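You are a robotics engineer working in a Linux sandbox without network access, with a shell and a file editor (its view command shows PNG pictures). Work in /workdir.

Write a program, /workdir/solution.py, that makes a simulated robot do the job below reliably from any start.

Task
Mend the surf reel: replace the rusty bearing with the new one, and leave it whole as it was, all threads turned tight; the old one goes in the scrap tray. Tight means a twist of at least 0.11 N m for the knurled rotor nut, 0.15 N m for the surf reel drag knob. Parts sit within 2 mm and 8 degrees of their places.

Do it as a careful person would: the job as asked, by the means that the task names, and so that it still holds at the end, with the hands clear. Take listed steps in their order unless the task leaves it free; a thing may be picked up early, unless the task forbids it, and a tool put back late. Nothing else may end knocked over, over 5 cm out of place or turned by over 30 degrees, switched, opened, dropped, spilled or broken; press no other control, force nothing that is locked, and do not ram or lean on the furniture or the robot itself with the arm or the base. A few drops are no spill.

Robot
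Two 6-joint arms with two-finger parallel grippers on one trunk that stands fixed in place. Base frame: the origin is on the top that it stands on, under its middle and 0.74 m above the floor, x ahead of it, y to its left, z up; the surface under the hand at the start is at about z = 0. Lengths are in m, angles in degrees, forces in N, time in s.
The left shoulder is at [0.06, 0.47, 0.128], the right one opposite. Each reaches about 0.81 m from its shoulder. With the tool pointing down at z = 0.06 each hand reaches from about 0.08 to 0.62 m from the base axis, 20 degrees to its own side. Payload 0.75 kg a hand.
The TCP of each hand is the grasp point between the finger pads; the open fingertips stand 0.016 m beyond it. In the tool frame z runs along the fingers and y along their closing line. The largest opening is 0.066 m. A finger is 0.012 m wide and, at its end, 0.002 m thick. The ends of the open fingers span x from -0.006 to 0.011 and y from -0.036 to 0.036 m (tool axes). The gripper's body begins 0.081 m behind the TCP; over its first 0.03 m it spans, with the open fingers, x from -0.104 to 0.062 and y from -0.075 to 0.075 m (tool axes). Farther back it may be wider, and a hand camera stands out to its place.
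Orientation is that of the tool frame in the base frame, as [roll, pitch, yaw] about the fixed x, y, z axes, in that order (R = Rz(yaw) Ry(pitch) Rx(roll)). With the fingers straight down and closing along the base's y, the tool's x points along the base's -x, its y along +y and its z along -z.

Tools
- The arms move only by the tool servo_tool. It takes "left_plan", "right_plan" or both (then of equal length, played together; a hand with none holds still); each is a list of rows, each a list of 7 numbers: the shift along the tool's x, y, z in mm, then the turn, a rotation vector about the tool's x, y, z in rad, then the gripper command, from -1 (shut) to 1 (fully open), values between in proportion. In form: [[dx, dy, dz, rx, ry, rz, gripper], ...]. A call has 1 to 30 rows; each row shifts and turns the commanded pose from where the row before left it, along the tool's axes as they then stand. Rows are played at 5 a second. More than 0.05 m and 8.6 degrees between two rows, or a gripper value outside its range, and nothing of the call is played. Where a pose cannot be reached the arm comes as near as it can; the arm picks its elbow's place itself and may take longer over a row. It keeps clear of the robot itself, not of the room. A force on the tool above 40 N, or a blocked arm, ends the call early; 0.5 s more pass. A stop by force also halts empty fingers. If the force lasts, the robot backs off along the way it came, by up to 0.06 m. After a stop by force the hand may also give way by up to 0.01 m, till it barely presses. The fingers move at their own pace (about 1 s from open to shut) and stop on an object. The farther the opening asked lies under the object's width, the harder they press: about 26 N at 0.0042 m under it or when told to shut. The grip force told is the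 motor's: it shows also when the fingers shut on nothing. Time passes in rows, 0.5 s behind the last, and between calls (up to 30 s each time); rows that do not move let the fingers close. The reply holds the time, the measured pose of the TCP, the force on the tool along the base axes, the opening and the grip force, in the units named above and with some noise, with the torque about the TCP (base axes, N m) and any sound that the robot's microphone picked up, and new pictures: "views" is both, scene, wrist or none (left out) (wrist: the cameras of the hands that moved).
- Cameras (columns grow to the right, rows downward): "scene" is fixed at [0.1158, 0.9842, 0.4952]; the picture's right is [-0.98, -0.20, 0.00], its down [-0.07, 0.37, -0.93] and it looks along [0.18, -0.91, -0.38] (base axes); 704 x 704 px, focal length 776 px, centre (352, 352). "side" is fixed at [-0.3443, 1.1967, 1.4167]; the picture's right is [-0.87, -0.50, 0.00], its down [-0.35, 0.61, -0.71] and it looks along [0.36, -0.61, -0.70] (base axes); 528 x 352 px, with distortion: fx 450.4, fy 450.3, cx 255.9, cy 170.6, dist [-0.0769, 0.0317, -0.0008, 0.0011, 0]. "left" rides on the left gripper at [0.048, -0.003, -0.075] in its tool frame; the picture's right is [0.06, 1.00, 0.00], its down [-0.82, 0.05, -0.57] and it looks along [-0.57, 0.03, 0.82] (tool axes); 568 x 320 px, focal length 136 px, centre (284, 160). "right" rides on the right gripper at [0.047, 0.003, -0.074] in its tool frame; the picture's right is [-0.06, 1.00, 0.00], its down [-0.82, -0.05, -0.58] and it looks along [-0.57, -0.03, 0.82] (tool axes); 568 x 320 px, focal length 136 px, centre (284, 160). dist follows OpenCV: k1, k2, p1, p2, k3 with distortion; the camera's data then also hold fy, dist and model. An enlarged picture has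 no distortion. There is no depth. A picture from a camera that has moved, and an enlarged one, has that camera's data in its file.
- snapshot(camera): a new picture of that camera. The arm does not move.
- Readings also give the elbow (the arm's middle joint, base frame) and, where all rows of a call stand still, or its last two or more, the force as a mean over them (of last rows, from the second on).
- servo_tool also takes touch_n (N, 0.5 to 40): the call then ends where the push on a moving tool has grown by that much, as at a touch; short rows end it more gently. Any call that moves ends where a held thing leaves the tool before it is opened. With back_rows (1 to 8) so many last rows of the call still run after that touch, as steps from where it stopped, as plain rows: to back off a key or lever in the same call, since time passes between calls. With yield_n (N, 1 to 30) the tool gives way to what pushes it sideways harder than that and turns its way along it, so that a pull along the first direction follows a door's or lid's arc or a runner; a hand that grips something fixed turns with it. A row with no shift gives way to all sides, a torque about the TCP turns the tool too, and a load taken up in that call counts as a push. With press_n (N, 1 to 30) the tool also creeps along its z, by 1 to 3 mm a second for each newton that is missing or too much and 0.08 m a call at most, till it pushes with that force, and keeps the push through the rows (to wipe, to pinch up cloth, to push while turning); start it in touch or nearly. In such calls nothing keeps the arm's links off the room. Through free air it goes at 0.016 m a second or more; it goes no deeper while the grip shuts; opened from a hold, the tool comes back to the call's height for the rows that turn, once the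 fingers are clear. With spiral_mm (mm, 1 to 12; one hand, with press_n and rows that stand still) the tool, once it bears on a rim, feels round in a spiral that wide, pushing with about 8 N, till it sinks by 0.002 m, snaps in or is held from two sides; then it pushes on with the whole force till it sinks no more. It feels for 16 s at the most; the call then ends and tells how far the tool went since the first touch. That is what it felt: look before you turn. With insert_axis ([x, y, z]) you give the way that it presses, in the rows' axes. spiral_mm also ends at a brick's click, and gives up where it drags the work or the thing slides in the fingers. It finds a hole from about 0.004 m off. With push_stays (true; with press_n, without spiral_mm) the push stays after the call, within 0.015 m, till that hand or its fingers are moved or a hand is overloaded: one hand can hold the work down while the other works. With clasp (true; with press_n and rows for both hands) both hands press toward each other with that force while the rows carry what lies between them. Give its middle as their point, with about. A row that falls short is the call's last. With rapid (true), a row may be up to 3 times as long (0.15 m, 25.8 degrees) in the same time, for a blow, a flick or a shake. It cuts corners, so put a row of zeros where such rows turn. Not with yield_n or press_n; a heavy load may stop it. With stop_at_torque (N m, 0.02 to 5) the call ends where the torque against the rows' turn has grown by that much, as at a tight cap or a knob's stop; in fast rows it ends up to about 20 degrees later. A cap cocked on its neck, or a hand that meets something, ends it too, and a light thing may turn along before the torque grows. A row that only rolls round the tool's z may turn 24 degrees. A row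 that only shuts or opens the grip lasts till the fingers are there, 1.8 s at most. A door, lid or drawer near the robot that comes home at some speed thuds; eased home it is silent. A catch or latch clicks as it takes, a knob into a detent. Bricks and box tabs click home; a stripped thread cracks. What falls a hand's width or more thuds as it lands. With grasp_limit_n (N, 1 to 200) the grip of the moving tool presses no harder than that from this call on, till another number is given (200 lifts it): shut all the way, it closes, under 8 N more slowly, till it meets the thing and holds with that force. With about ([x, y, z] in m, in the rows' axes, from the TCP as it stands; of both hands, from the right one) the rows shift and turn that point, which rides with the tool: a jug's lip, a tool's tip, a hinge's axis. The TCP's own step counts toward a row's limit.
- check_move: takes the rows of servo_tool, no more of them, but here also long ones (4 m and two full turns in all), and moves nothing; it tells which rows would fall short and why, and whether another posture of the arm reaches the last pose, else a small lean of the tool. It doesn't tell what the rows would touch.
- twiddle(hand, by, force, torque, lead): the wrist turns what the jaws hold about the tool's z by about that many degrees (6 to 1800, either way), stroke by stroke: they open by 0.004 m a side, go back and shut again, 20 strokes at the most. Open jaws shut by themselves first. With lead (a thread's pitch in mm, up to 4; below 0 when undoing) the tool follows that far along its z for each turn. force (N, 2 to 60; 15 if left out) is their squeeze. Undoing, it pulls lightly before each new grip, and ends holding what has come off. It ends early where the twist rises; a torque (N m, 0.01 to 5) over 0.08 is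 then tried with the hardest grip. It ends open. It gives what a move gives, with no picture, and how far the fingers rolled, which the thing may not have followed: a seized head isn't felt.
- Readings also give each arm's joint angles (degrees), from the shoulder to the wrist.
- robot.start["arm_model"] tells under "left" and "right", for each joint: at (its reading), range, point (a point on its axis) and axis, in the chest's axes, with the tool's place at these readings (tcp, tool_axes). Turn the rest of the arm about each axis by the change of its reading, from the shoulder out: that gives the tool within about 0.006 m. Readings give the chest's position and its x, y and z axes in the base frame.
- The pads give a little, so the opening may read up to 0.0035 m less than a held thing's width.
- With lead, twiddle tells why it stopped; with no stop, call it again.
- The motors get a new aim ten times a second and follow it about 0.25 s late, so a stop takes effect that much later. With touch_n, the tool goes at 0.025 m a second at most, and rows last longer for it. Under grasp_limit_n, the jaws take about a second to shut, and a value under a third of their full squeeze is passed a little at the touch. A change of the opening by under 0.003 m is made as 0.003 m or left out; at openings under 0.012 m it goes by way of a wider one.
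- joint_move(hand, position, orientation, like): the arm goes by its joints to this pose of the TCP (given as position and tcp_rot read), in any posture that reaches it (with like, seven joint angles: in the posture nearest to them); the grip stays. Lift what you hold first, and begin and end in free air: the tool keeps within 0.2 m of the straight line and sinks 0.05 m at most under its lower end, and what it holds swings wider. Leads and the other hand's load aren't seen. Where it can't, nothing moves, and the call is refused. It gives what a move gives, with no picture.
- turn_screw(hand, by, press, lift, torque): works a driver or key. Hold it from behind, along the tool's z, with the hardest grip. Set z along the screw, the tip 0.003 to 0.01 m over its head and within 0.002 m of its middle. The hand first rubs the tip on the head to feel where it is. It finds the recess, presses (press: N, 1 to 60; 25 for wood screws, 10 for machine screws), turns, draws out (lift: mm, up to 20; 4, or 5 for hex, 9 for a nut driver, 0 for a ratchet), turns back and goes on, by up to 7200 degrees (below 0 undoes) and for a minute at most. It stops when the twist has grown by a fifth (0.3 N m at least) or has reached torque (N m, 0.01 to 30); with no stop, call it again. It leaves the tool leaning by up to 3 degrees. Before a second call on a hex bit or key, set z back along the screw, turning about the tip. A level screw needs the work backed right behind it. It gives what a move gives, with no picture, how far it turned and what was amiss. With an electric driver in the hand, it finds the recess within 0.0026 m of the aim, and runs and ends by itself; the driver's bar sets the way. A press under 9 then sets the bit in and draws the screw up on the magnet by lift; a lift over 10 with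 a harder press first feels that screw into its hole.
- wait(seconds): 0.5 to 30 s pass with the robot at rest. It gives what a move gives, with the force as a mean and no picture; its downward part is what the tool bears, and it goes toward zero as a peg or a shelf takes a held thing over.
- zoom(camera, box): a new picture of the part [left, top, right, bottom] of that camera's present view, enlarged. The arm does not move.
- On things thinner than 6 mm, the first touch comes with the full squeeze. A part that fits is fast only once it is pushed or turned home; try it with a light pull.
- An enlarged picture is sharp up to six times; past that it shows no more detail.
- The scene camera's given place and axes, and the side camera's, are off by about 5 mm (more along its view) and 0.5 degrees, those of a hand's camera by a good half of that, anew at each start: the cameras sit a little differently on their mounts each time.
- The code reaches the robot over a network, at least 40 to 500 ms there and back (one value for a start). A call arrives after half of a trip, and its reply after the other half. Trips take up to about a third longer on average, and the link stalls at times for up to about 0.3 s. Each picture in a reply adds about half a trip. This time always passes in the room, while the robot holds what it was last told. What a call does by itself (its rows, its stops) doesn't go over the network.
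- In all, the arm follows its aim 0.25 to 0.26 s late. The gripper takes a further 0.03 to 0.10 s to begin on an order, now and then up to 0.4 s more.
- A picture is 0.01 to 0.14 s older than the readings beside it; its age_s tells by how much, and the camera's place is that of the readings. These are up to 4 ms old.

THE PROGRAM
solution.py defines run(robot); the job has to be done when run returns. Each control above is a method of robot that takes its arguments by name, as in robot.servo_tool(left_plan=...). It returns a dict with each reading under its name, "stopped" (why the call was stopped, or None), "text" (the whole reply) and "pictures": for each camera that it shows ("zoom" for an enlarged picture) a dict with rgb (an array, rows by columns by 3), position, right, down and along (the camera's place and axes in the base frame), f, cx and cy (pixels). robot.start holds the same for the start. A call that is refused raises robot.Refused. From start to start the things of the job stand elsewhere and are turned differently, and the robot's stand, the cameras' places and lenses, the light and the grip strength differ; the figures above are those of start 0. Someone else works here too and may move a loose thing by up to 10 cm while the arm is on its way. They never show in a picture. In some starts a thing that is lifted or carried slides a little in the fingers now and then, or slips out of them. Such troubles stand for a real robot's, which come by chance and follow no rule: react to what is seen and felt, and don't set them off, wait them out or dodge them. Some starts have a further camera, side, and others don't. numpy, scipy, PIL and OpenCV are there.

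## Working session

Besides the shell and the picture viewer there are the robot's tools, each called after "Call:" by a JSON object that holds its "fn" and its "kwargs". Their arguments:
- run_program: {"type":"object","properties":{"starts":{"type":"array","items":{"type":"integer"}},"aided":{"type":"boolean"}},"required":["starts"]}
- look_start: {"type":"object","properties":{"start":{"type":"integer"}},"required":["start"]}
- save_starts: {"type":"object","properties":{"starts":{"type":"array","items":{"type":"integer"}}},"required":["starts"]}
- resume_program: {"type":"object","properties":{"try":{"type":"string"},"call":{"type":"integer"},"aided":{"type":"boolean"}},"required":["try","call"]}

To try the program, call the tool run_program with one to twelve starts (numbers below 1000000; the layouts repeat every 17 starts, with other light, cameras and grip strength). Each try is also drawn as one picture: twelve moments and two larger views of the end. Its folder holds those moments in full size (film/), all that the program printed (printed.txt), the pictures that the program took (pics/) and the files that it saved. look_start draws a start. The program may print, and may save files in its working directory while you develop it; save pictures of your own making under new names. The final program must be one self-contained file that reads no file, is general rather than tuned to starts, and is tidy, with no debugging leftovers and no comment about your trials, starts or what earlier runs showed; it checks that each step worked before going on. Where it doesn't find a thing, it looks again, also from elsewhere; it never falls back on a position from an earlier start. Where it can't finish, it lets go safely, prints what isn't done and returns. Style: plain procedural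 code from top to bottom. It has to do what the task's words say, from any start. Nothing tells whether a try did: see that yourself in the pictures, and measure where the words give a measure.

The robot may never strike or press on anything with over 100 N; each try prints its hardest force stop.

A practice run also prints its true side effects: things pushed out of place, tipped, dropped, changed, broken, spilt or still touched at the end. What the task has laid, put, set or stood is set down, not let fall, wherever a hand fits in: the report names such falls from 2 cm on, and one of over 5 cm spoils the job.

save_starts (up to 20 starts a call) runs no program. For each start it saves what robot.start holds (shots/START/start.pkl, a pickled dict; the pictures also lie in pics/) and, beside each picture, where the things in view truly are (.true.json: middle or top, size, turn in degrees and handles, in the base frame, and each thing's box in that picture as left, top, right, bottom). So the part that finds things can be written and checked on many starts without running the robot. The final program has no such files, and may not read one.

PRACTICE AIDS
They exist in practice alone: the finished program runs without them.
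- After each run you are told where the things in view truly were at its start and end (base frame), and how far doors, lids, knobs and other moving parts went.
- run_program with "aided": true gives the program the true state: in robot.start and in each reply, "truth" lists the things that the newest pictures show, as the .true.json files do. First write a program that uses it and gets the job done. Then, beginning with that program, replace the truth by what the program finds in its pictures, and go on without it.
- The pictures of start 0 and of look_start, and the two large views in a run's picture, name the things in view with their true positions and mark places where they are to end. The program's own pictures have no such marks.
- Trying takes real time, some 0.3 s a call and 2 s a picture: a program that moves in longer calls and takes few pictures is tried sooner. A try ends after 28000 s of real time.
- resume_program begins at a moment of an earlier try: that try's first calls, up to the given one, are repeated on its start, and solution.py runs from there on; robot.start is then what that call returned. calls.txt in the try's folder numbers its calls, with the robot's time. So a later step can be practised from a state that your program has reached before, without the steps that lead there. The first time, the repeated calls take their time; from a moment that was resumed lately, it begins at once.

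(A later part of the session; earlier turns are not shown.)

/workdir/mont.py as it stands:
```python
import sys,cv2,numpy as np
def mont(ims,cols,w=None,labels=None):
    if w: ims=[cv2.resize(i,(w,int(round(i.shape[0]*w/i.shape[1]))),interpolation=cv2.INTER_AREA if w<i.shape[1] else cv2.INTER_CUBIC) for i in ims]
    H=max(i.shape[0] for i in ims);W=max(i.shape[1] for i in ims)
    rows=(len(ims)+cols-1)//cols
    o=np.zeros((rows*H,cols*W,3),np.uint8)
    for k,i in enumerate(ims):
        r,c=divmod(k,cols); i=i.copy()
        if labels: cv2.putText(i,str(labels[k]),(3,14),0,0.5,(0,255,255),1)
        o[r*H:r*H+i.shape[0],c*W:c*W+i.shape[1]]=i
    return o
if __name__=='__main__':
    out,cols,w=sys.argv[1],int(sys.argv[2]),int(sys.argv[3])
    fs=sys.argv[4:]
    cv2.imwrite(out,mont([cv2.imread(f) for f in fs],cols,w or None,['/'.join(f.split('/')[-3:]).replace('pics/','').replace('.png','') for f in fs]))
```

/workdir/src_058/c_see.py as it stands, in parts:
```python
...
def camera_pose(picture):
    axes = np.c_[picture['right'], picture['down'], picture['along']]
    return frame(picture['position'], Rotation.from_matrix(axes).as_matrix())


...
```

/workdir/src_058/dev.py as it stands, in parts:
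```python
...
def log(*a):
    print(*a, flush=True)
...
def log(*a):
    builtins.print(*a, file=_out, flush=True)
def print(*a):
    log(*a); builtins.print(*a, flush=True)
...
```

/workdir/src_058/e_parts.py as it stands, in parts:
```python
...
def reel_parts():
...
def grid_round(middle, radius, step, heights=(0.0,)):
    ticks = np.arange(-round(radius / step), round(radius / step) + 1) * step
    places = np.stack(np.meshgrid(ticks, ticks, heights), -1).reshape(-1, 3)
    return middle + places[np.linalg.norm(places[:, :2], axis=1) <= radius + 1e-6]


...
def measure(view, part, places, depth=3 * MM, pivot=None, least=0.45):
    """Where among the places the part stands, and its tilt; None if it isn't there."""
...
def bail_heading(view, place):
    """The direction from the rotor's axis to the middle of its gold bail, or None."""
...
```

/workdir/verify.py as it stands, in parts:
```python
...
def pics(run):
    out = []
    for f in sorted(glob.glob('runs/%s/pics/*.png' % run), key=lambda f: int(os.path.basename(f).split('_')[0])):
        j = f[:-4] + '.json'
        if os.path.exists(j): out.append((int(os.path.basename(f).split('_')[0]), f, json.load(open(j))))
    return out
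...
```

Call:
{"fn": "run_program", "kwargs": {"starts": [1016,1015,1003,1004], "aided": true}}

```text
start 1016: the program ran to its end; ended at 1627 s after 1113 calls; force stops 0; side effects: none; picture: runs/059_start1016/film.png
truly, at the start (base frame, m): new bearing middle [0.235, 0.0, 0.005], turned -27.0 degrees; reel rotor middle [0.225, -0.08, 0.114], turned -90.0 degrees; surf reel spool middle [0.24, -0.08, 0.141], turned -90.0 degrees; surf reel drag knob middle [0.24, -0.08, 0.169], turned -90.0 degrees; scrap top [0.24, 0.11, 0.004], turned -90.0 degrees; yellow ferrule cap middle [0.295, 0.66, 0.009], turned 90.0 degrees; leaflet middle [0.492, 0.064, 0.133], turned -83.0 degrees; winding check middle [0.195, 0.66, 0.005], turned -90.0 degrees; scrap tray middle [0.24, 0.11, 0.012], turned -90.0 degrees; tapered fore grip middle [0.325, 0.73, 0.017], turned -90.0 degrees; red lock nut middle [0.195, 0.73, 0.007], turned 90.0 degrees; reel seat middle [0.325, 0.8, 0.037], turned -90.0 degrees
truly, at the end (base frame, m): new bearing middle [0.24, -0.08, 0.086], turned -27.0 degrees; reel rotor middle [0.226, -0.08, 0.114], turned -91.0 degrees; surf reel spool middle [0.24, -0.08, 0.141], turned -117.0 degrees; surf reel drag knob middle [0.24, -0.08, 0.169], turned 98.0 degrees; rusty bearing middle [0.243, 0.111, 0.009], turned -89.0 degrees; scrap top [0.24, 0.11, 0.004], turned -90.0 degrees; yellow ferrule cap middle [0.295, 0.66, 0.009], turned 90.0 degrees; winding check middle [0.195, 0.66, 0.005], turned -90.0 degrees; tapered fore grip middle [0.325, 0.73, 0.017], turned -90.0 degrees
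Trying again: stopped in row 5 (right hand): the held thing left the tool; the commanded pose is now the measured one
The reel is mended.

start 1015: the program ran to its end; ended at 1268 s after 1031 calls; force stops 0; side effects: none; picture: runs/059_start1015/film.png
truly, at the start (base frame, m): new bearing middle [0.192, -0.004, 0.005], turned 3.0 degrees; reel rotor middle [0.225, -0.08, 0.114], turned -90.0 degrees; surf reel spool middle [0.24, -0.08, 0.141], turned -90.0 degrees; surf reel drag knob middle [0.24, -0.08, 0.169], turned -90.0 degrees; scrap top [0.24, 0.11, 0.004], turned -90.0 degrees; scrap tray middle [0.24, 0.11, 0.012], turned -90.0 degrees; leaflet middle [0.496, 0.272, 0.133], turned -100.0 degrees
truly, at the end (base frame, m): new bearing middle [0.24, -0.079, 0.086], turned 2.0 degrees; reel rotor middle [0.225, -0.079, 0.114], turned -93.0 degrees; surf reel spool middle [0.24, -0.079, 0.141], turned 159.0 degrees; surf reel drag knob middle [0.24, -0.08, 0.169], turned -18.0 degrees; rusty bearing middle [0.239, 0.11, 0.009], turned 18.0 degrees; scrap top [0.24, 0.114, 0.004], turned -90.0 degrees; leaflet middle [0.496, 0.272, 0.133], turned -100.0 degrees; yellow ferrule cap middle [0.295, 0.66, 0.009], turned 90.0 degrees; winding check middle [0.195, 0.66, 0.005], turned -90.0 degrees; tapered fore grip middle [0.325, 0.73, 0.017], turned -90.0 degrees
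Trying again: the rotor is not where it was
The reel is mended.

start 1003: the program ran to its end; ended at 1859 s after 1419 calls; force stops 0; side effects: none; picture: runs/059_start1003/film.png
truly, at the start (base frame, m): new bearing middle [0.229, -0.115, 0.005], turned 141.0 degrees; reel rotor middle [0.225, 0.02, 0.114], turned -90.0 degrees; surf reel spool middle [0.24, 0.02, 0.141], turned -90.0 degrees; surf reel drag knob middle [0.24, 0.02, 0.169], turned -90.0 degrees; scrap top [0.24, 0.21, 0.004], turned -90.0 degrees; scrap tray middle [0.24, 0.21, 0.012], turned -90.0 degrees; leaflet middle [0.529, 0.33, 0.133], turned -96.0 degrees
truly, at the end (base frame, m): reel rotor middle [0.225, 0.02, 0.114], turned -92.0 degrees; surf reel spool middle [0.239, 0.02, 0.141], turned 167.0 degrees; surf reel drag knob middle [0.24, 0.02, 0.169], turned 60.0 degrees; rusty bearing middle [0.239, 0.206, 0.009], turned -178.0 degrees; leaflet middle [0.529, 0.33, 0.133], turned -96.0 degrees; scrap tray middle [0.24, 0.21, 0.012], turned -90.0 degrees
Trying again: stopped in row 6 (left hand): the held thing left the tool; the commanded pose is now the measured one
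Trying again: stopped in row 5 (left hand): the held thing left the tool; the commanded pose is now the measured one
Trying again: the rotor nut does not go on
The reel is mended.

start 1004: the program ran to its end; ended at 2043 s after 1400 calls; force stops 0; side effects: none; picture: runs/059_start1004/film.png
truly, at the start (base frame, m): new bearing middle [0.482, -0.169, 0.005], turned 61.0 degrees; reel rotor middle [0.275, -0.18, 0.114], turned -90.0 degrees; surf reel spool middle [0.29, -0.18, 0.141], turned -90.0 degrees; surf reel drag knob middle [0.29, -0.18, 0.169], turned -90.0 degrees; scrap top [0.29, 0.01, 0.004], turned -90.0 degrees; yellow ferrule cap middle [0.345, 0.56, 0.009], turned 90.0 degrees; winding check middle [0.245, 0.56, 0.005], turned -90.0 degrees; tapered fore grip middle [0.375, 0.63, 0.017], turned -90.0 degrees; red lock nut middle [0.245, 0.63, 0.007], turned 90.0 degrees; reel seat middle [0.375, 0.7, 0.037], turned -90.0 degrees; scrap tray middle [0.29, 0.01, 0.012], turned -90.0 degrees
truly, at the end (base frame, m): new bearing middle [0.29, -0.179, 0.086], turned 156.0 degrees; reel rotor middle [0.275, -0.181, 0.114], turned -88.0 degrees; surf reel spool middle [0.289, -0.18, 0.141], turned 160.0 degrees; surf reel drag knob middle [0.29, -0.18, 0.169], turned 92.0 degrees; rusty bearing middle [0.29, 0.011, 0.009], turned -2.0 degrees; scrap top [0.29, 0.011, 0.004], turned -90.0 degrees; yellow ferrule cap middle [0.345, 0.56, 0.009], turned 90.0 degrees; winding check middle [0.245, 0.56, 0.005], turned -90.0 degrees; tapered fore grip middle [0.375, 0.63, 0.017], turned -90.0 degrees; red lock nut middle [0.245, 0.63, 0.007], turned 90.0 degrees; reel seat middle [0.375, 0.7, 0.037], turned -90.0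 degrees
Trying again: stopped in row 4 (right hand): the held thing left the tool; the commanded pose is now the measured one
Trying again: stopped in row 5 (right hand): the held thing left the tool; the commanded pose is now the measured one
Trying again: stopped in row 5 (right hand): the held thing left the tool; the commanded pose is now the measured one
Trying again: the rotor nut slipped out
The reel is mended.
```

```bash
cd /workdir && python3 - <<'E'
import glob,re
for f in sorted(glob.glob('runs/059_*/log.txt')):
    L=open(f).read().split('\n')
    for i,l in enumerate(L):
        if re.match(r'PICK (rotor|spool|drag knob) (left|right)',l) and l.rstrip().endswith('None'):
            sl=[]
            for m in L[i+1:i+70]:
                if m.startswith(('shut on','PICK','Trying')): break
                if 'slide z' in m: sl.append(re.sub(r'\s+',' ',m.split('behind')[1].split(']')[0]+']').replace('force ','F'))
            print(f[14:18],l[5:45].split(']')[0],'|',';'.join(sl))
E
grep -n "^===\|Trying\|^gate rotor nut\|^hold rotor nut\|^above rotor nut\|NOT settled" runs/059_start1003/log.txt | sed -n '/put on the rotor nut/,/square/p' | cut -c1-130 | head -70
```

```text
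1003 rotor left [ 0.2607  0.3558 -0.0043 |  0.0 F0.9 [-0.2 0. ]; 0.5 F1.0 [0.3 0.2]; 0.1 F1.8 [0.1 0.4]; 0.3 F0.8 [-0.3 0.5]; -0.3 F0.7 [ 0.2 -0.9]
1003 rotor left [ 0.2051  0.3488 -0.0026 | 
1003 rotor left [ 0.2059  0.3511 -0.0044 |  -0.0 F1.1 [-1.6 -0.2]; -0.5 F2.0 [-1. -0.5]; -0.7 F1.0 [-1.1 -1.5]; -0.4 F1.8 [-1.7 -1.3]; -0.4 F1.4 [-0.4 -1. ]
1003 rotor left [ 0.3231  0.3395 -0.0025 |  1.9 F2.0 [-0. -2.]; 2.2 F0.8 [ 0. -1.7]; 3.4 F1.8 [ 0.2 -2. ]; 3.5 F1.6 [ 0.6 -1.1]; 3.0 F1.3 [ 0.8 -1.3]
1003 spool left [ 0.3416  0.1205 -0.0003 |  3.6 F1.6 [ 0. -0.6]; 4.0 F0.8 [ 0.5 -1.4]; 4.4 F1.6 [ 1.3 -0.8]
1003 drag knob left [ 0.1594  0.1868 -0.002  |  -0.3 F1.1 [-0. 0.9]
1004 rotor right [ 0.3289 -0.5355 -0.0016 | 
1004 rotor right [ 0.3264 -0.5341  0.0001 |  1.1 F0.3 [-0.2 1. ]; 1.0 F0.1 [0.4 1.1]; 1.7 F1.1 [0.8 0.9]; 0.7 F1.0 [1. 0.5]; 0.4 F0.8 [-0.5 0.7]
1004 rotor right [ 0.3211 -0.494  -0.0003 | 
1004 rotor right [ 0.3201 -0.493  -0.0004 |  2.3 F1.6 [0.8 0.4]; 1.2 F0.7 [0.8 0.3]; 1.0 F0.6 [1.2 0.3]; 2.1 F1.5 [1.9 0.4]; 0.0 F1.4 [0.9 1.4]
1004 spool right [ 0.1698 -0.1899 -0.0003 |  -0.2 F1.5 [-0. -0.2]; 0.0 F1.4 [ 0.2 -0.8]; 0.0 F0.6 [ 0.2 -0.4]
1004 drag knob right [ 0.3915 -0.3396  0.0002 |  0.8 F0.2 [-0.5 -0.7]
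1015 rotor right [ 0.242  -0.3385 -0.0003 | 
1015 rotor right [ 0.3059 -0.3545 -0.0004 |  0.6 F1.5 [-0.5 -0.2]; 1.0 F0.8 [ 0.2 -0.3]; 1.8 F1.5 [ 0.3 -0.2]; 0.9 F1.3 [ 0.1 -0.3]; -0.3 F0.8 [-0.2 -0.1]
1015 spool right [ 0.2499 -0.2111 -0.     |  0.5 F2.0 [ 0.3 -0.4]; 1.0 F0.4 [ 0.1 -0.6]; -0.4 F1.0 [ 0.2 -0.1]
1015 drag knob right [ 0.3299 -0.2392 -0.0013 |  0.4 F1.1 [ 0. -0.3]
1016 rotor right [ 0.2502 -0.3473  0.0002 |  -1.7 F2.1 [ 0.4 -1.3]; -0.6 F1.0 [ 1.6 -0.6]; 0.2 F1.1 [ 1.1 -1. ]; 0.5 F0.9 [ 1.3 -1.1]; 0.1 F1.2 [1.2 0.2]
1016 spool right [ 0.2321 -0.222   0.0001 |  1.9 F1.5 [0.7 1.1]; 0.3 F0.2 [0.3 0.9]; 1.7 F-0.0 [0.7 1.2]
1016 spool right [ 0.2947 -0.337  -0.0004 |  1.6 F0.6 [-0.9 -0.2]; 1.3 F1.5 [0.3 0.1]; 2.0 F1.6 [0.9 0.1]
1016 drag knob right [ 0.3103 -0.2503 -0.001  |  0.1 F1.2 [-1.1 0.3]
635:=== put on the rotor nut   t=996 real=865 view=63
656:hold rotor nut [ 0.8  0.1 16.6] expected [ 0.2 -0.2 17.3] tilt -1.8
670:above rotor nut [0. 0. 0.] [  0.2843   0.0409 142.6001]
674:gate rotor nut [ -0.5016   0.5819 141.6708]
676:hold rotor nut [ 0.8  0.1 16.9] expected [ 0.8  0.1 16.6] tilt -0.2
686:above rotor nut [0. 0. 0.] [  0.0426  -0.2059 141.9538]
689:gate rotor nut [  0.9489  -0.1335 142.1658]
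691:hold rotor nut [ 0.9  0.1 16.8] expected [ 0.8  0.1 16.9] tilt 0.3
701:above rotor nut [1. 0. 0.] [  1.1646   0.2536 139.711 ]
704:gate rotor nut [  1.1653  -0.0785 140.1224]
706:hold rotor nut [ 0.9  0.1 16.8] expected [ 0.9  0.1 16.8] tilt 0.4
717:NOT settled [ 0.2 -0.5 -0.5] [0.2 0.  0.3]
719:above rotor nut [0. 1. 0.] [ -0.1941   1.473  141.3744]
722:gate rotor nut [ -1.0952   0.5368 141.5914]
724:hold rotor nut [ 0.9  0.1 16.8] expected [ 0.9  0.1 16.8] tilt 0.7
735:NOT settled [-0.2  0.4 -0. ] [ 0.1 -0.1  0.4]
737:above rotor nut [-1.  0.  0.] [ -0.8481  -0.4391 140.9253]
741:gate rotor nut [ -1.6874   0.7757 138.4792]
743:hold rotor nut [ 0.7  0.1 16.7] expected [ 0.9  0.1 16.8] tilt -0.9
751:above rotor nut [-0. -1.  0.] [ -0.0629  -0.5233 141.0301]
756:gate rotor nut [ -0.8506  -1.0781 137.3377]
758:hold rotor nut [ 0.8  0.1 16.7] expected [ 0.7  0.1 16.7] tilt 0.2
762:above rotor nut [1.8 0.  0. ] [  2.0899   0.1701 141.5201]
768:gate rotor nut [  0.4434   0.0989 136.8938]
770:hold rotor nut [ 0.8  0.1 16.6] expected [ 0.8  0.1 16.7] tilt -1.0
774:above rotor nut [0.9    1.5588 0.    ] [  1.0913   1.5755 140.7149]
779:gate rotor nut [  0.7145   2.219  137.4734]
781:hold rotor nut [ 0.7  0.1 16.7] expected [ 0.8  0.1 16.6] tilt -1.3
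784:above rotor nut [-0.9     1.5588  0.    ] [ -0.9994   1.6494 141.0937]
789:gate rotor nut [ -1.5043   1.9536 137.2752]
791:hold rotor nut [ 0.9  0.1 16.7] expected [ 0.7  0.1 16.7] tilt -0.3
796:above rotor nut [-1.8  0.   0. ] [ -1.5413  -0.1902 141.5413]
801:gate rotor nut [ -0.3059  -2.0721 137.6577]
803:hold rotor nut [ 0.7  0.1 16.7] expected [ 0.9  0.1 16.7] tilt -0.5
806:above rotor nut [-0.9    -1.5588  0.    ] [ -0.892   -1.791  140.2222]
811:gate rotor nut [ -0.1797  -2.1787 137.4168]
813:hold rotor nut [ 0.9  0.1 16.6] expected [ 0.7  0.1 16.7] tilt 0.9
819:above rotor nut [ 0.9    -1.5588  0.    ] [  0.8204  -1.7265 142.1028]
824:gate rotor nut [  1.2218  -1.5859 137.4874]
826:hold rotor nut [ 0.8  0.1 16.7] expected [ 0.9  0.1 16.6] tilt -0.4
827:Trying again: the rotor nut does not go on
856:hold rotor nut [ 1.3  0.1 16.8] expected [ 1.9  2.5 17.4] tilt -0.7
874:NOT settled [-0.6  0.4 -0.5] [-0.   0.2  0.3]
877:above rotor nut [0. 0. 0.] [  0.4787  -0.309  141.5747]
883:gate rotor nut [ -0.0082   1.0054 132.2147]
975:=== square up the rotor   t=1410 real=1244 view=81
```

```bash
cd /workdir && sed -n '666,675p;684,690p;699,705p;762,769p' runs/059_start1003/log.txt | cut -c1-120; python3 - <<'E'
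import glob,re,collections
GATE={'rotor nut':137.4,'new bearing':137.4,'rotor':127.2,'spool':142.8,'shim washer':166.3,'drag knob':166.3}
n=collections.Counter(); short=collections.Counter(); fails=collections.Counter()
for f in sorted(glob.glob('runs/05[4569]_*/log.txt')+glob.glob('runs/048_*/log.txt')):
    for l in open(f):
        m=re.match(r'gate ([a-z ]+) \[(.*)\]',l)
        if m:
            z=float(m.group(2).split()[2]); n[m.group(1)]+=1
            if z>GATE[m.group(1)]+1.8: short[f.split('/')[1],m.group(1)]+=1
        if 'does not go on' in l: fails[f.split('/')[1]]+=1
print(n); print(short); print(fails)
E
```

```text
     step [ 0.13 -0.09 -0.03] [-0.1  0.   0. ] [0.06 0.41 0.17 0.06 0.16 0.09]
     step [ 0.06  0.05 -0.34] [-0.   -0.09 -0.33] [0.06 0.42 0.21 0.06 0.16 0.09]
     step [ 0.05 -0.06 -0.02] [-0.    0.26 -0.  ] [0.06 0.34 0.21 0.06 0.16 0.09]
settled 6 [-0.3 -0.2 -1.7] [ 0.6  0.1 -0.2]
above rotor nut [0. 0. 0.] [  0.2843   0.0409 142.6001]
   slide z 159.2 behind 2.2 force 0.1 [-0.2  0.4] [ 0.1 -0.7]
   slide z 159.2 behind 4.5 force -0.4 [-0.2  0.4] [ 0.1 -0.7]
   slide z 158.3 behind 5.8 force -0.7 [-0.9  1.1] [-0.2 -0.5]
gate rotor nut [ -0.5016   0.5819 141.6708]
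measure rotor nut 66 like 0.87 share 0.90 [243.   24.9 144.4] -0.2
     step [-0.04  0.15 -0.22] [-0.   -0.13 -0.09] [0.07 0.43 0.21 0.06 0.18 0.11]
settled 8 [-0.   0.1 -1.1] [ 0.4  0.  -0.4]
above rotor nut [0. 0. 0.] [  0.0426  -0.2059 141.9538]
   slide z 159.1 behind 2.6 force -0.0 [-0.1  0.3] [ 0.  -0.5]
   slide z 159.0 behind 4.9 force 0.1 [0.7 0.6] [ 0.  -0.5]
gate rotor nut [  0.9489  -0.1335 142.1658]
measure rotor nut 67 like 0.93 share 0.73 [245.9  24.1 146. ] 0.3
     step [ 0.05 -0.24 -0.04] [ 0.   -0.    0.03] [0.07 0.47 0.13 0.06 0.12 0.13]
settled 8 [-0.2 -0.3  1.2] [ 0.2 -0.1  0.1]
above rotor nut [1. 0. 0.] [  1.1646   0.2536 139.711 ]
   slide z 156.9 behind 2.8 force -0.3 [-0.2  0.3] [-0.1 -0.3]
   slide z 156.9 behind 5.1 force -0.8 [-0.2  0.1] [-0.1 -0.3]
gate rotor nut [  1.1653  -0.0785 140.1224]
measure rotor nut 68 like 0.91 share 0.85 [245.  24. 146.] 0.4
above rotor nut [1.8 0.  0. ] [  2.0899   0.1701 141.5201]
   slide z 158.0 behind 2.0 force 1.0 [-0.1 -0. ] [0. 0.]
   slide z 157.1 behind 3.4 force -1.5 [-1.5 -0.7] [-0.2  0. ]
   slide z 153.9 behind 2.4 force 1.4 [-1.5  0.2] [-0.2  0.5]
   slide z 153.7 behind 4.5 force 2.5 [-1.7  0.2] [-0.1  0.5]
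   slide z 153.6 behind 5.5 force 5.1 [-1.8  0.3] [-0.1  0.5]
gate rotor nut [  0.4434   0.0989 136.8938]
measure rotor nut 72 like 0.79 share 0.88 [245.1  24.7 143.4] -1.0
Counter({'drag knob': 75, 'rotor nut': 69, 'rotor': 57, 'shim washer': 54, 'spool': 52, 'new bearing': 44})
Counter({('059_start1003', 'rotor nut'): 4, ('054_start117', 'drag knob'): 3, ('055_start128', 'drag knob'): 3, ('055_start136', 'drag knob'): 2, ('048_start101', 'rotor'): 1, ('048_start107', 'new bearing'): 1, ('048_start107', 'rotor'): 1, ('054_start113', 'rotor'): 1, ('054_start113', 'drag knob'): 1, ('054_start115', 'rotor'): 1, ('055_start126', 'spool'): 1, ('056_start132', 'new bearing'): 1})
Counter({'059_start1003': 1})
```

```bash
cd /workdir && python3 tidy.py && python3 -m py_compile solution.py && cp solution.py final_060.py && diff final_057.py final_060.py; md5sum solution.py; grep -n "#" solution.py | grep -v "# ------" | cut -c1-150 | sed 's/.*# /# /' | tr '\n' ' '
```

```text
unused top: ['run']
attrs never read: set()
lines 2182 long: []
['def withdraw(hand, height):', '        withdraw(hand, height)', '    withdraw(hand, TRAVEL)', '    withdraw(hand, TRAVEL)']
1734c1734
<     near = shifted(pose, (4.5 if flat else 5 if part.lie else 0) * MM * UP)
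---
>     near = shifted(pose, (4.5 * MM if flat else 5 * MM if part.lie else part.face[1] + 9 * MM - part.hold) * UP)
1739a1740,1743
>     elif slide(hand, pose, 2.5 * MM, 12, 7 * MM):
>         settle(hand, pose, 0.6 * MM, 1.2 * MM, 1)
>     else:
>         raise Setback('the fingers do not go down beside the ' + part.name)
e8b5a9b3a5a6ecbc97e03f947171da7b  solution.py
# half the friction band of each joint # fingertips beyond the TCP, as seen and as felt # in the tool's frame # from the shoulder to the wrist # how far an elbow may stand out sideways behind its shoulder # log(channel / green) # least and most of log(red / green) and log(blue / green) # the shaft stands at the origin # from the rotor's foot # pixels in a mm # the new bearing for the rusty one # pixels # an even patch of grey is a shadow on the plate # TCP heights: at work on the table, and for going across # big unknown things are taken to be as high as the leaflet and to lean back as it does # the robot's own half width # from x, y to x, y, radius, top and underside: body, shaft, stem, post, axle, crank and its grip # the tool comes to the table and leaves it along its own axis # the thin bail is not felt, so the rotor may still lie there # the TCP's height for a look at the shaft # glints and the dark knob mirror the table # a wall can only stand behind the part # it lies loose on top of the reel # degrees # parts lower than this are taken with the fingertips on the table # where the table may seem to lie # by its rim instead of its wing # till it is in the hand # the wire may have passed behind the short pads # gently while it is tight # the fingers hide all but the near rim, which tells little of its height # it may show once the reel is stripped # whatever it was, the hand is still to be cleared 
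```

Call:
{"fn": "run_program", "kwargs": {"starts": [1024,1025,1026,1027,1028,1029,1030,1031,1032,1033,1034,1035]}}

```text
start 1024: the program ran to its end; ended at 1779 s after 1144 calls; force stops 0; side effects: none; picture: runs/060_start1024/film.png
truly, at the start (base frame, m): new bearing middle [0.34, 0.004, 0.005], turned -77.0 degrees; reel rotor middle [0.275, -0.08, 0.114], turned -90.0 degrees; surf reel spool middle [0.29, -0.08, 0.141], turned -90.0 degrees; surf reel drag knob middle [0.29, -0.08, 0.169], turned -90.0 degrees; scrap top [0.29, 0.11, 0.004], turned -90.0 degrees; scrap tray middle [0.29, 0.11, 0.012], turned -90.0 degrees; leaflet middle [0.589, 0.15, 0.133], turned -95.0 degrees
truly, at the end (base frame, m): new bearing middle [0.29, -0.08, 0.086], turned 122.0 degrees; reel rotor middle [0.275, -0.081, 0.114], turned -89.0 degrees; surf reel spool middle [0.29, -0.08, 0.141], turned 156.0 degrees; surf reel drag knob middle [0.29, -0.08, 0.169], turned 22.0 degrees; rusty bearing middle [0.281, 0.107, 0.009], turned -83.0 degrees; scrap top [0.286, 0.107, 0.004], turned -90.0 degrees; yellow ferrule cap middle [0.345, 0.66, 0.009], turned 90.0 degrees; winding check middle [0.245, 0.66, 0.005], turned -90.0 degrees; tapered fore grip middle [0.375, 0.73, 0.017], turned -90.0 degrees; red lock nut middle [0.245, 0.73, 0.007], turned 90.0 degrees
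Trying again: the rusty bearing did not come to stand on the table
Trying again: the new bearing is not where it was
The reel is mended.

start 1025: the program ran to its end; ended at 1421 s after 1096 calls; force stops 0; side effects: none; picture: runs/060_start1025/film.png
truly, at the start (base frame, m): new bearing middle [0.367, -0.12, 0.005], turned -133.0 degrees; reel rotor middle [0.225, 0.02, 0.114], turned -90.0 degrees; surf reel spool middle [0.24, 0.02, 0.141], turned -90.0 degrees; surf reel drag knob middle [0.24, 0.02, 0.169], turned -90.0 degrees; scrap top [0.24, 0.21, 0.004], turned -90.0 degrees; scrap tray middle [0.24, 0.21, 0.012], turned -90.0 degrees; leaflet middle [0.513, 0.241, 0.133], turned -73.0 degrees
truly, at the end (base frame, m): new bearing middle [0.24, 0.02, 0.086], turned 84.0 degrees; reel rotor middle [0.244, 0.006, 0.114], turned 15.0 degrees; surf reel spool middle [0.24, 0.021, 0.141], turned 150.0 degrees; surf reel drag knob middle [0.24, 0.02, 0.169], turned 94.0 degrees; rusty bearing middle [0.242, 0.214, 0.009], turned -178.0 degrees; scrap top [0.24, 0.21, 0.004], turned -90.0 degrees; leaflet middle [0.513, 0.241, 0.133], turned -73.0 degrees; scrap tray middle [0.24, 0.21, 0.012], turned -90.0 degrees
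The reel is mended.

start 1026: the program ran to its end; ended at 1409 s after 1073 calls; force stops 0; side effects: none; picture: runs/060_start1026/film.png
truly, at the start (base frame, m): new bearing middle [0.116, -0.021, 0.005], turned 87.0 degrees; reel rotor middle [0.275, -0.08, 0.114], turned -90.0 degrees; surf reel spool middle [0.29, -0.08, 0.141], turned -90.0 degrees; surf reel drag knob middle [0.29, -0.08, 0.169], turned -90.0 degrees; scrap top [0.29, 0.11, 0.004], turned -90.0 degrees; scrap tray middle [0.29, 0.11, 0.012], turned -90.0 degrees; leaflet middle [0.547, 0.097, 0.133], turned -86.0 degrees
truly, at the end (base frame, m): new bearing middle [0.29, -0.08, 0.086], turned 49.0 degrees; reel rotor middle [0.275, -0.081, 0.114], turned -90.0 degrees; surf reel spool middle [0.29, -0.08, 0.141], turned 151.0 degrees; surf reel drag knob middle [0.29, -0.08, 0.169], turned 98.0 degrees; rusty bearing middle [0.292, 0.109, 0.009], turned -90.0 degrees; scrap top [0.29, 0.111, 0.004], turned -90.0 degrees; yellow ferrule cap middle [0.345, 0.66, 0.009], turned 90.0 degrees; winding check middle [0.245, 0.66, 0.005], turned -90.0 degrees; tapered fore grip middle [0.375, 0.73, 0.017], turned -90.0 degrees; red lock nut middle [0.245, 0.73, 0.007], turned 90.0 degrees
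The reel is mended.

start 1027: the program ran to its end; ended at 1762 s after 1088 calls; force stops 0; side effects: none; picture: runs/060_start1027/film.png
truly, at the start (base frame, m): new bearing middle [0.425, -0.065, 0.005], turned 69.0 degrees; reel rotor middle [0.275, 0.02, 0.114], turned -90.0 degrees; surf reel spool middle [0.29, 0.02, 0.141], turned -90.0 degrees; surf reel drag knob middle [0.29, 0.02, 0.169], turned -90.0 degrees; scrap top [0.29, 0.21, 0.004], turned -90.0 degrees; scrap tray middle [0.29, 0.21, 0.012], turned -90.0 degrees; leaflet middle [0.508, 0.323, 0.133], turned -104.0 degrees
truly, at the end (base frame, m): new bearing middle [0.29, 0.02, 0.086], turned 22.0 degrees; reel rotor middle [0.275, 0.02, 0.114], turned -86.0 degrees; red shim washer middle [0.29, 0.02, 0.139], turned 175.0 degrees; surf reel spool middle [0.29, 0.02, 0.141], turned 120.0 degrees; knurled rotor nut middle [0.29, 0.02, 0.129], turned 35.0 degrees; surf reel drag knob middle [0.29, 0.02, 0.169], turned 103.0 degrees; rusty bearing middle [0.294, 0.207, 0.009], turned -179.0 degrees; scrap top [0.29, 0.21, 0.004], turned -90.0 degrees; leaflet middle [0.508, 0.323, 0.133], turned -104.0 degrees; scrap tray middle [0.29, 0.21, 0.012], turned -90.0 degrees
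Trying again: the rotor is not where it was
The reel is mended.

start 1028: the program ran to its end; ended at 1389 s after 1035 calls; force stops 1, the hardest at 40 N; side effects: none; picture: runs/060_start1028/film.png
truly, at the start (base frame, m): new bearing middle [0.172, -0.167, 0.005], turned 144.0 degrees; reel rotor middle [0.175, -0.08, 0.114], turned -90.0 degrees; surf reel spool middle [0.19, -0.08, 0.141], turned -90.0 degrees; surf reel drag knob middle [0.19, -0.08, 0.169], turned -90.0 degrees; scrap top [0.19, 0.11, 0.004], turned -90.0 degrees; yellow ferrule cap middle [0.245, 0.66, 0.009], turned 90.0 degrees; winding check middle [0.145, 0.66, 0.005], turned -90.0 degrees; tapered fore grip middle [0.275, 0.73, 0.017], turned -90.0 degrees; leaflet middle [0.505, 0.203, 0.133], turned -88.0 degrees; red lock nut middle [0.145, 0.73, 0.007], turned 90.0 degrees; reel seat middle [0.275, 0.8, 0.037], turned -90.0 degrees
truly, at the end (base frame, m): new bearing middle [0.19, -0.08, 0.086], turned -42.0 degrees; reel rotor middle [0.175, -0.08, 0.114], turned -92.0 degrees; surf reel spool middle [0.19, -0.08, 0.141], turned 161.0 degrees; surf reel drag knob middle [0.19, -0.08, 0.169], turned 92.0 degrees; rusty bearing middle [0.189, 0.109, 0.009], turned 0.0 degrees; scrap top [0.19, 0.112, 0.004], turned -90.0 degrees; leaflet middle [0.505, 0.203, 0.133], turned -88.0 degrees; yellow ferrule cap middle [0.245, 0.66, 0.009], turned 90.0 degrees; winding check middle [0.145, 0.66, 0.005], turned -90.0 degrees; tapered fore grip middle [0.275, 0.73, 0.017], turned -90.0 degrees
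Trying again: the rotor is not where it was
Trying again: stopped in row 3 (right hand): the force on the tool passed its limit at 40 N (the readings are from after the stop); the commanded pose is now the measured one
The reel is mended.

start 1029: the program ran to its end; ended at 1515 s after 1110 calls; force stops 0; side effects: none; picture: runs/060_start1029/film.png
truly, at the start (base frame, m): new bearing middle [0.3, -0.123, 0.005], turned 138.0 degrees; reel rotor middle [0.275, 0.02, 0.114], turned -90.0 degrees; surf reel spool middle [0.29, 0.02, 0.141], turned -90.0 degrees; surf reel drag knob middle [0.29, 0.02, 0.169], turned -90.0 degrees; scrap top [0.29, 0.21, 0.004], turned -90.0 degrees; scrap tray middle [0.29, 0.21, 0.012], turned -90.0 degrees; leaflet middle [0.61, 0.223, 0.133], turned -86.0 degrees
truly, at the end (base frame, m): new bearing middle [0.29, 0.02, 0.086], turned 60.0 degrees; reel rotor middle [0.276, 0.02, 0.114], turned -90.0 degrees; red shim washer middle [0.29, 0.02, 0.139], turned -10.0 degrees; surf reel spool middle [0.29, 0.02, 0.141], turned 164.0 degrees; knurled rotor nut middle [0.29, 0.02, 0.129], turned 49.0 degrees; surf reel drag knob middle [0.29, 0.02, 0.169], turned 109.0 degrees; rusty bearing middle [0.291, 0.207, 0.009], turned -178.0 degrees; scrap top [0.29, 0.21, 0.004], turned -90.0 degrees; scrap tray middle [0.29, 0.21, 0.012], turned -90.0 degrees; leaflet middle [0.61, 0.223, 0.133], turned -86.0 degrees
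Trying again: the rotor is not where it was
The reel is mended.

start 1030: the program ran to its end; ended at 1422 s after 968 calls; force stops 0; side effects: none; picture: runs/060_start1030/film.png
truly, at the start (base frame, m): new bearing middle [0.177, -0.245, 0.005], turned 150.0 degrees; reel rotor middle [0.175, -0.08, 0.114], turned -90.0 degrees; surf reel spool middle [0.19, -0.08, 0.141], turned -90.0 degrees; surf reel drag knob middle [0.19, -0.08, 0.169], turned -90.0 degrees; scrap top [0.19, 0.11, 0.004], turned -90.0 degrees; leaflet middle [0.38, 0.29, 0.133], turned -100.0 degrees; yellow ferrule cap middle [0.245, 0.66, 0.009], turned 90.0 degrees; winding check middle [0.145, 0.66, 0.005], turned -90.0 degrees; tapered fore grip middle [0.275, 0.73, 0.017], turned -90.0 degrees; red lock nut middle [0.145, 0.73, 0.007], turned 90.0 degrees; reel seat middle [0.275, 0.8, 0.037], turned -90.0 degrees
truly, at the end (base frame, m): reel rotor middle [0.175, -0.079, 0.114], turned -91.0 degrees; surf reel spool middle [0.189, -0.08, 0.141], turned 165.0 degrees; surf reel drag knob middle [0.19, -0.08, 0.169], turned 111.0 degrees; rusty bearing middle [0.186, 0.107, 0.009], turned -179.0 degrees; scrap top [0.19, 0.11, 0.004], turned -90.0 degrees; leaflet middle [0.38, 0.29, 0.133], turned -100.0 degrees; yellow ferrule cap middle [0.245, 0.66, 0.009], turned 90.0 degrees; winding check middle [0.145, 0.66, 0.005], turned -90.0 degrees; tapered fore grip middle [0.275, 0.73, 0.017], turned -90.0 degrees
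The reel is mended.

start 1031: the program ran to its end; ended at 1555 s after 1110 calls; force stops 0; side effects: none; picture: runs/060_start1031/film.png
truly, at the start (base frame, m): new bearing middle [0.225, -0.113, 0.005], turned 90.0 degrees; reel rotor middle [0.275, -0.03, 0.114], turned -90.0 degrees; surf reel spool middle [0.29, -0.03, 0.141], turned -90.0 degrees; surf reel drag knob middle [0.29, -0.03, 0.169], turned -90.0 degrees; scrap top [0.29, 0.16, 0.004], turned -90.0 degrees; scrap tray middle [0.29, 0.16, 0.012], turned -90.0 degrees; leaflet middle [0.458, 0.364, 0.133], turned -92.0 degrees
truly, at the end (base frame, m): new bearing middle [0.29, -0.029, 0.086], turned -132.0 degrees; reel rotor middle [0.275, -0.029, 0.114], turned -92.0 degrees; surf reel spool middle [0.29, -0.029, 0.141], turned 164.0 degrees; surf reel drag knob middle [0.29, -0.03, 0.169], turned 98.0 degrees; rusty bearing middle [0.286, 0.157, 0.009], turned 177.0 degrees; scrap top [0.29, 0.159, 0.004], turned -90.0 degrees; leaflet middle [0.458, 0.364, 0.133], turned -92.0 degrees; yellow ferrule cap middle [0.345, 0.71, 0.009], turned 90.0 degrees; scrap tray middle [0.29, 0.159, 0.012], turned -90.0 degrees; winding check middle [0.245, 0.71, 0.005], turned -90.0 degrees
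The reel is mended.

start 1032: the program ran to its end; ended at 1245 s after 932 calls; force stops 0; side effects: none; picture: runs/060_start1032/film.png
truly, at the start (base frame, m): new bearing middle [0.192, -0.004, 0.005], turned 3.0 degrees; reel rotor middle [0.225, -0.08, 0.114], turned -90.0 degrees; surf reel spool middle [0.24, -0.08, 0.141], turned -90.0 degrees; surf reel drag knob middle [0.24, -0.08, 0.169], turned -90.0 degrees; scrap top [0.24, 0.11, 0.004], turned -90.0 degrees; scrap tray middle [0.24, 0.11, 0.012], turned -90.0 degrees; leaflet middle [0.496, 0.272, 0.133], turned -100.0 degrees
truly, at the end (base frame, m): new bearing middle [0.24, -0.08, 0.086], turned 2.0 degrees; reel rotor middle [0.225, -0.081, 0.114], turned -89.0 degrees; surf reel spool middle [0.24, -0.079, 0.141], turned 170.0 degrees; surf reel drag knob middle [0.24, -0.08, 0.169], turned 99.0 degrees; rusty bearing middle [0.244, 0.111, 0.009], turned 16.0 degrees; scrap top [0.241, 0.111, 0.004], turned -90.0 degrees; leaflet middle [0.496, 0.272, 0.133], turned -100.0 degrees; yellow ferrule cap middle [0.295, 0.66, 0.009], turned 90.0 degrees; winding check middle [0.195, 0.66, 0.005], turned -90.0 degrees; tapered fore grip middle [0.325, 0.73, 0.017], turned -90.0 degrees
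The reel is mended.

start 1033: the program ran to its end; ended at 1327 s after 1036 calls; force stops 0; side effects: none; picture: runs/060_start1033/film.png
truly, at the start (base frame, m): new bearing middle [0.235, 0.001, 0.005], turned -27.0 degrees; reel rotor middle [0.225, -0.08, 0.114], turned -90.0 degrees; surf reel spool middle [0.24, -0.08, 0.141], turned -90.0 degrees; surf reel drag knob middle [0.24, -0.08, 0.169], turned -90.0 degrees; scrap top [0.24, 0.11, 0.004], turned -90.0 degrees; yellow ferrule cap middle [0.295, 0.66, 0.009], turned 90.0 degrees; leaflet middle [0.492, 0.064, 0.133], turned -83.0 degrees; winding check middle [0.195, 0.66, 0.005], turned -90.0 degrees; scrap tray middle [0.24, 0.11, 0.012], turned -90.0 degrees; tapered fore grip middle [0.325, 0.73, 0.017], turned -90.0 degrees; red lock nut middle [0.195, 0.73, 0.007], turned 90.0 degrees; reel seat middle [0.325, 0.8, 0.037], turned -90.0 degrees
truly, at the end (base frame, m): new bearing middle [0.24, -0.079, 0.086], turned -11.0 degrees; reel rotor middle [0.226, -0.08, 0.114], turned -90.0 degrees; surf reel spool middle [0.24, -0.08, 0.141], turned 174.0 degrees; surf reel drag knob middle [0.24, -0.08, 0.169], turned 109.0 degrees; rusty bearing middle [0.241, 0.111, 0.009], turned 16.0 degrees; scrap top [0.24, 0.111, 0.004], turned -90.0 degrees; yellow ferrule cap middle [0.295, 0.66, 0.009], turned 90.0 degrees; winding check middle [0.195, 0.66, 0.005], turned -90.0 degrees; tapered fore grip middle [0.325, 0.73, 0.017], turned -90.0 degrees
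The reel is mended.

start 1034: the program ran to its end; ended at 1639 s after 1133 calls; force stops 1, the hardest at 40 N; side effects: none; picture: runs/060_start1034/film.png
truly, at the start (base frame, m): new bearing middle [0.11, -0.193, 0.005], turned 26.0 degrees; reel rotor middle [0.175, 0.02, 0.114], turned -90.0 degrees; surf reel spool middle [0.19, 0.02, 0.141], turned -90.0 degrees; surf reel drag knob middle [0.19, 0.02, 0.169], turned -90.0 degrees; scrap top [0.19, 0.21, 0.004], turned -90.0 degrees; leaflet middle [0.402, 0.313, 0.133], turned -93.0 degrees; scrap tray middle [0.19, 0.21, 0.012], turned -90.0 degrees
truly, at the end (base frame, m): new bearing middle [0.19, 0.02, 0.086], turned 82.0 degrees; reel rotor middle [0.175, 0.02, 0.114], turned -89.0 degrees; surf reel spool middle [0.19, 0.02, 0.141], turned 174.0 degrees; surf reel drag knob middle [0.19, 0.02, 0.169], turned 56.0 degrees; rusty bearing middle [0.187, 0.204, 0.009], turned -163.0 degrees; scrap top [0.19, 0.209, 0.004], turned -90.0 degrees; leaflet middle [0.402, 0.313, 0.133], turned -93.0 degrees; scrap tray middle [0.19, 0.209, 0.012], turned -90.0 degrees
Trying again: stopped in row 3 (right hand): the held thing left the tool; the commanded pose is now the measured one
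Trying again: stopped in row 10 (right hand): the held thing left the tool; the commanded pose is now the measured one
Trying again: stopped in row 3 (left hand): the force on the tool passed its limit at 40 N (the readings are from after the stop); the commanded pose is now the measured one
Trying again: the new bearing is not where it was
The reel is mended.

start 1035: the program ran to its end; ended at 1654 s after 1101 calls; force stops 0; side effects: none; picture: runs/060_start1035/film.png
truly, at the start (base frame, m): new bearing middle [0.196, -0.172, 0.005], turned -51.0 degrees; reel rotor middle [0.175, 0.02, 0.114], turned -90.0 degrees; surf reel spool middle [0.19, 0.02, 0.141], turned -90.0 degrees; surf reel drag knob middle [0.19, 0.02, 0.169], turned -90.0 degrees; scrap top [0.19, 0.21, 0.004], turned -90.0 degrees; scrap tray middle [0.19, 0.21, 0.012], turned -90.0 degrees; leaflet middle [0.414, 0.419, 0.133], turned -107.0 degrees
truly, at the end (base frame, m): new bearing middle [0.19, 0.02, 0.086], turned -35.0 degrees; reel rotor middle [0.175, 0.02, 0.114], turned -90.0 degrees; surf reel spool middle [0.19, 0.02, 0.141], turned 158.0 degrees; surf reel drag knob middle [0.19, 0.02, 0.169], turned -13.0 degrees; rusty bearing middle [0.186, 0.215, 0.009], turned 100.0 degrees; scrap top [0.189, 0.213, 0.004], turned -90.0 degrees; leaflet middle [0.414, 0.419, 0.133], turned -107.0 degrees; scrap tray middle [0.189, 0.213, 0.012], turned -90.0 degrees
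Trying again: stopped in row 5 (right hand): the held thing left the tool; the commanded pose is now the measured one
The reel is mended.
```

```bash
cd /workdir; python3 - <<'E'
from verify import *
P=[p for p in pics('060_start1025') if np.hypot(p[2]['position'][0]-.24,p[2]['position'][1]-.02)<.07 and p[2]['position'][2]<.3]
print([(n,round(c['f'])) for n,f,c in P])
Q=[p for p in P if p[2]['f']<620 and p[0]>25]
cv2.imwrite('v.png',mont([cv2.imread(f)[:,84:484] for n,f,c in Q],6,240,[n for n,f,c in Q]))
E
```

```text
[(59, 419), (61, 426), (67, 335), (96, 661), (201, 460), (233, 808), (262, 282), (263, 334), (267, 816), (354, 280), (355, 334), (390, 808), (475, 738), (486, 651), (504, 704), (544, 824), (607, 278), (608, 331), (627, 682), (753, 816), (755, 282), (756, 333), (776, 791), (788, 780), (818, 824), (867, 455), (891, 558), (1153, 657), (1156, 331)]
```

View /workdir/v.png

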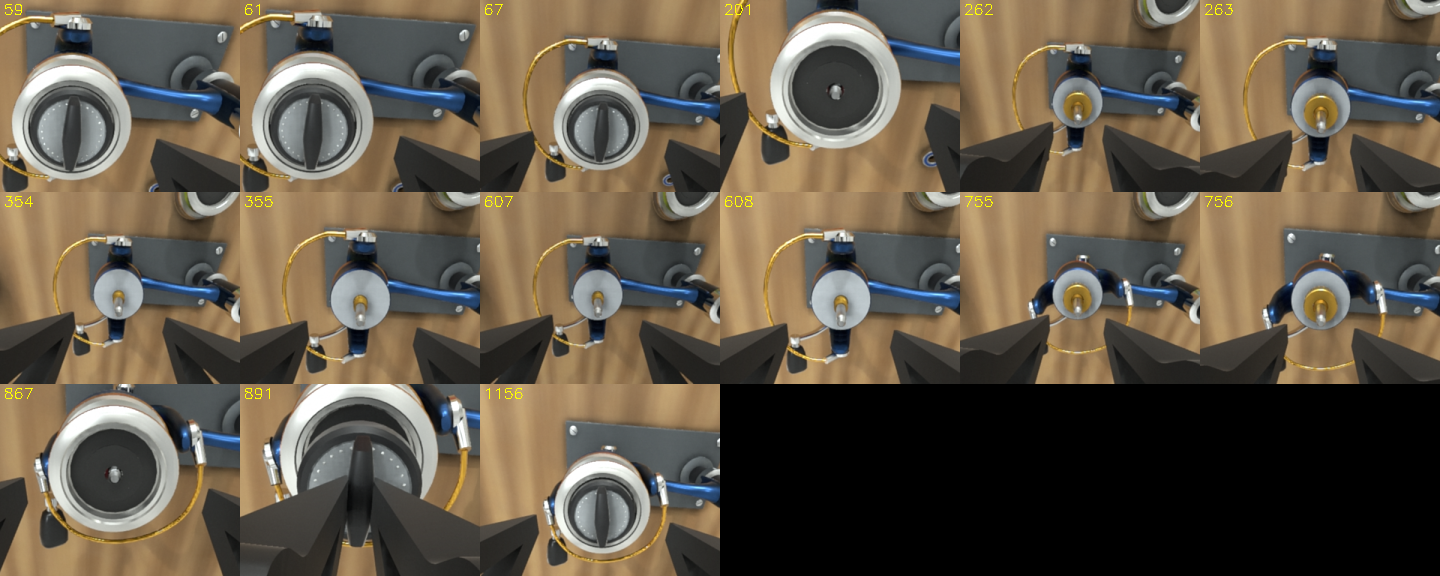

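```bash
cd /workdir && P=runs/060_start1025/pics; ls $P | grep png | sed 's/_.*//' | sort -n | awk '$1>595 && $1<800' | tr '\n' ' '; python3 mont.py v.png 3 500 $P/608_zoom.png $P/627_zoom.png $P/753_zoom.png $P/755_zoom.png $P/756_zoom.png $P/1156_zoom.png; python3 - <<'E'
import json,numpy as np,cv2
from types import SimpleNamespace
import final_060 as S
for n in (67,263,608,756,1156):
    c=json.load(open('runs/060_start1025/pics/%03d_zoom.json'%n)); rgb=cv2.imread('runs/060_start1025/pics/%03d_zoom.png'%n)[:,:,::-1]
    v=SimpleNamespace(rgb=cv2.GaussianBlur(rgb.astype(np.float32),(0,0),.8),pose=S.camera_pose(c),f=c['f'],centre=np.array([c['cx'],c['cy']])-.5)
    rotor=S.reel_parts().rotor
    seen=S.measure(v,rotor,S.grid_round(np.array([.24,.02,.082]),.03,.002,[-.006,0,.006]))
    print(n, seen and seen.place.round(3), seen and S.bail_heading(v,seen.place))
E
```

```text
607 608 614 627 753 755 756 762 776 788 67 [ 0.238 -0.001  0.083] None
263 [0.236 0.019 0.085] 178.0
608 [0.236 0.019 0.085] -179.0
756 [0.236 0.019 0.085] None
1156 [0.237 0.001 0.086] None
```

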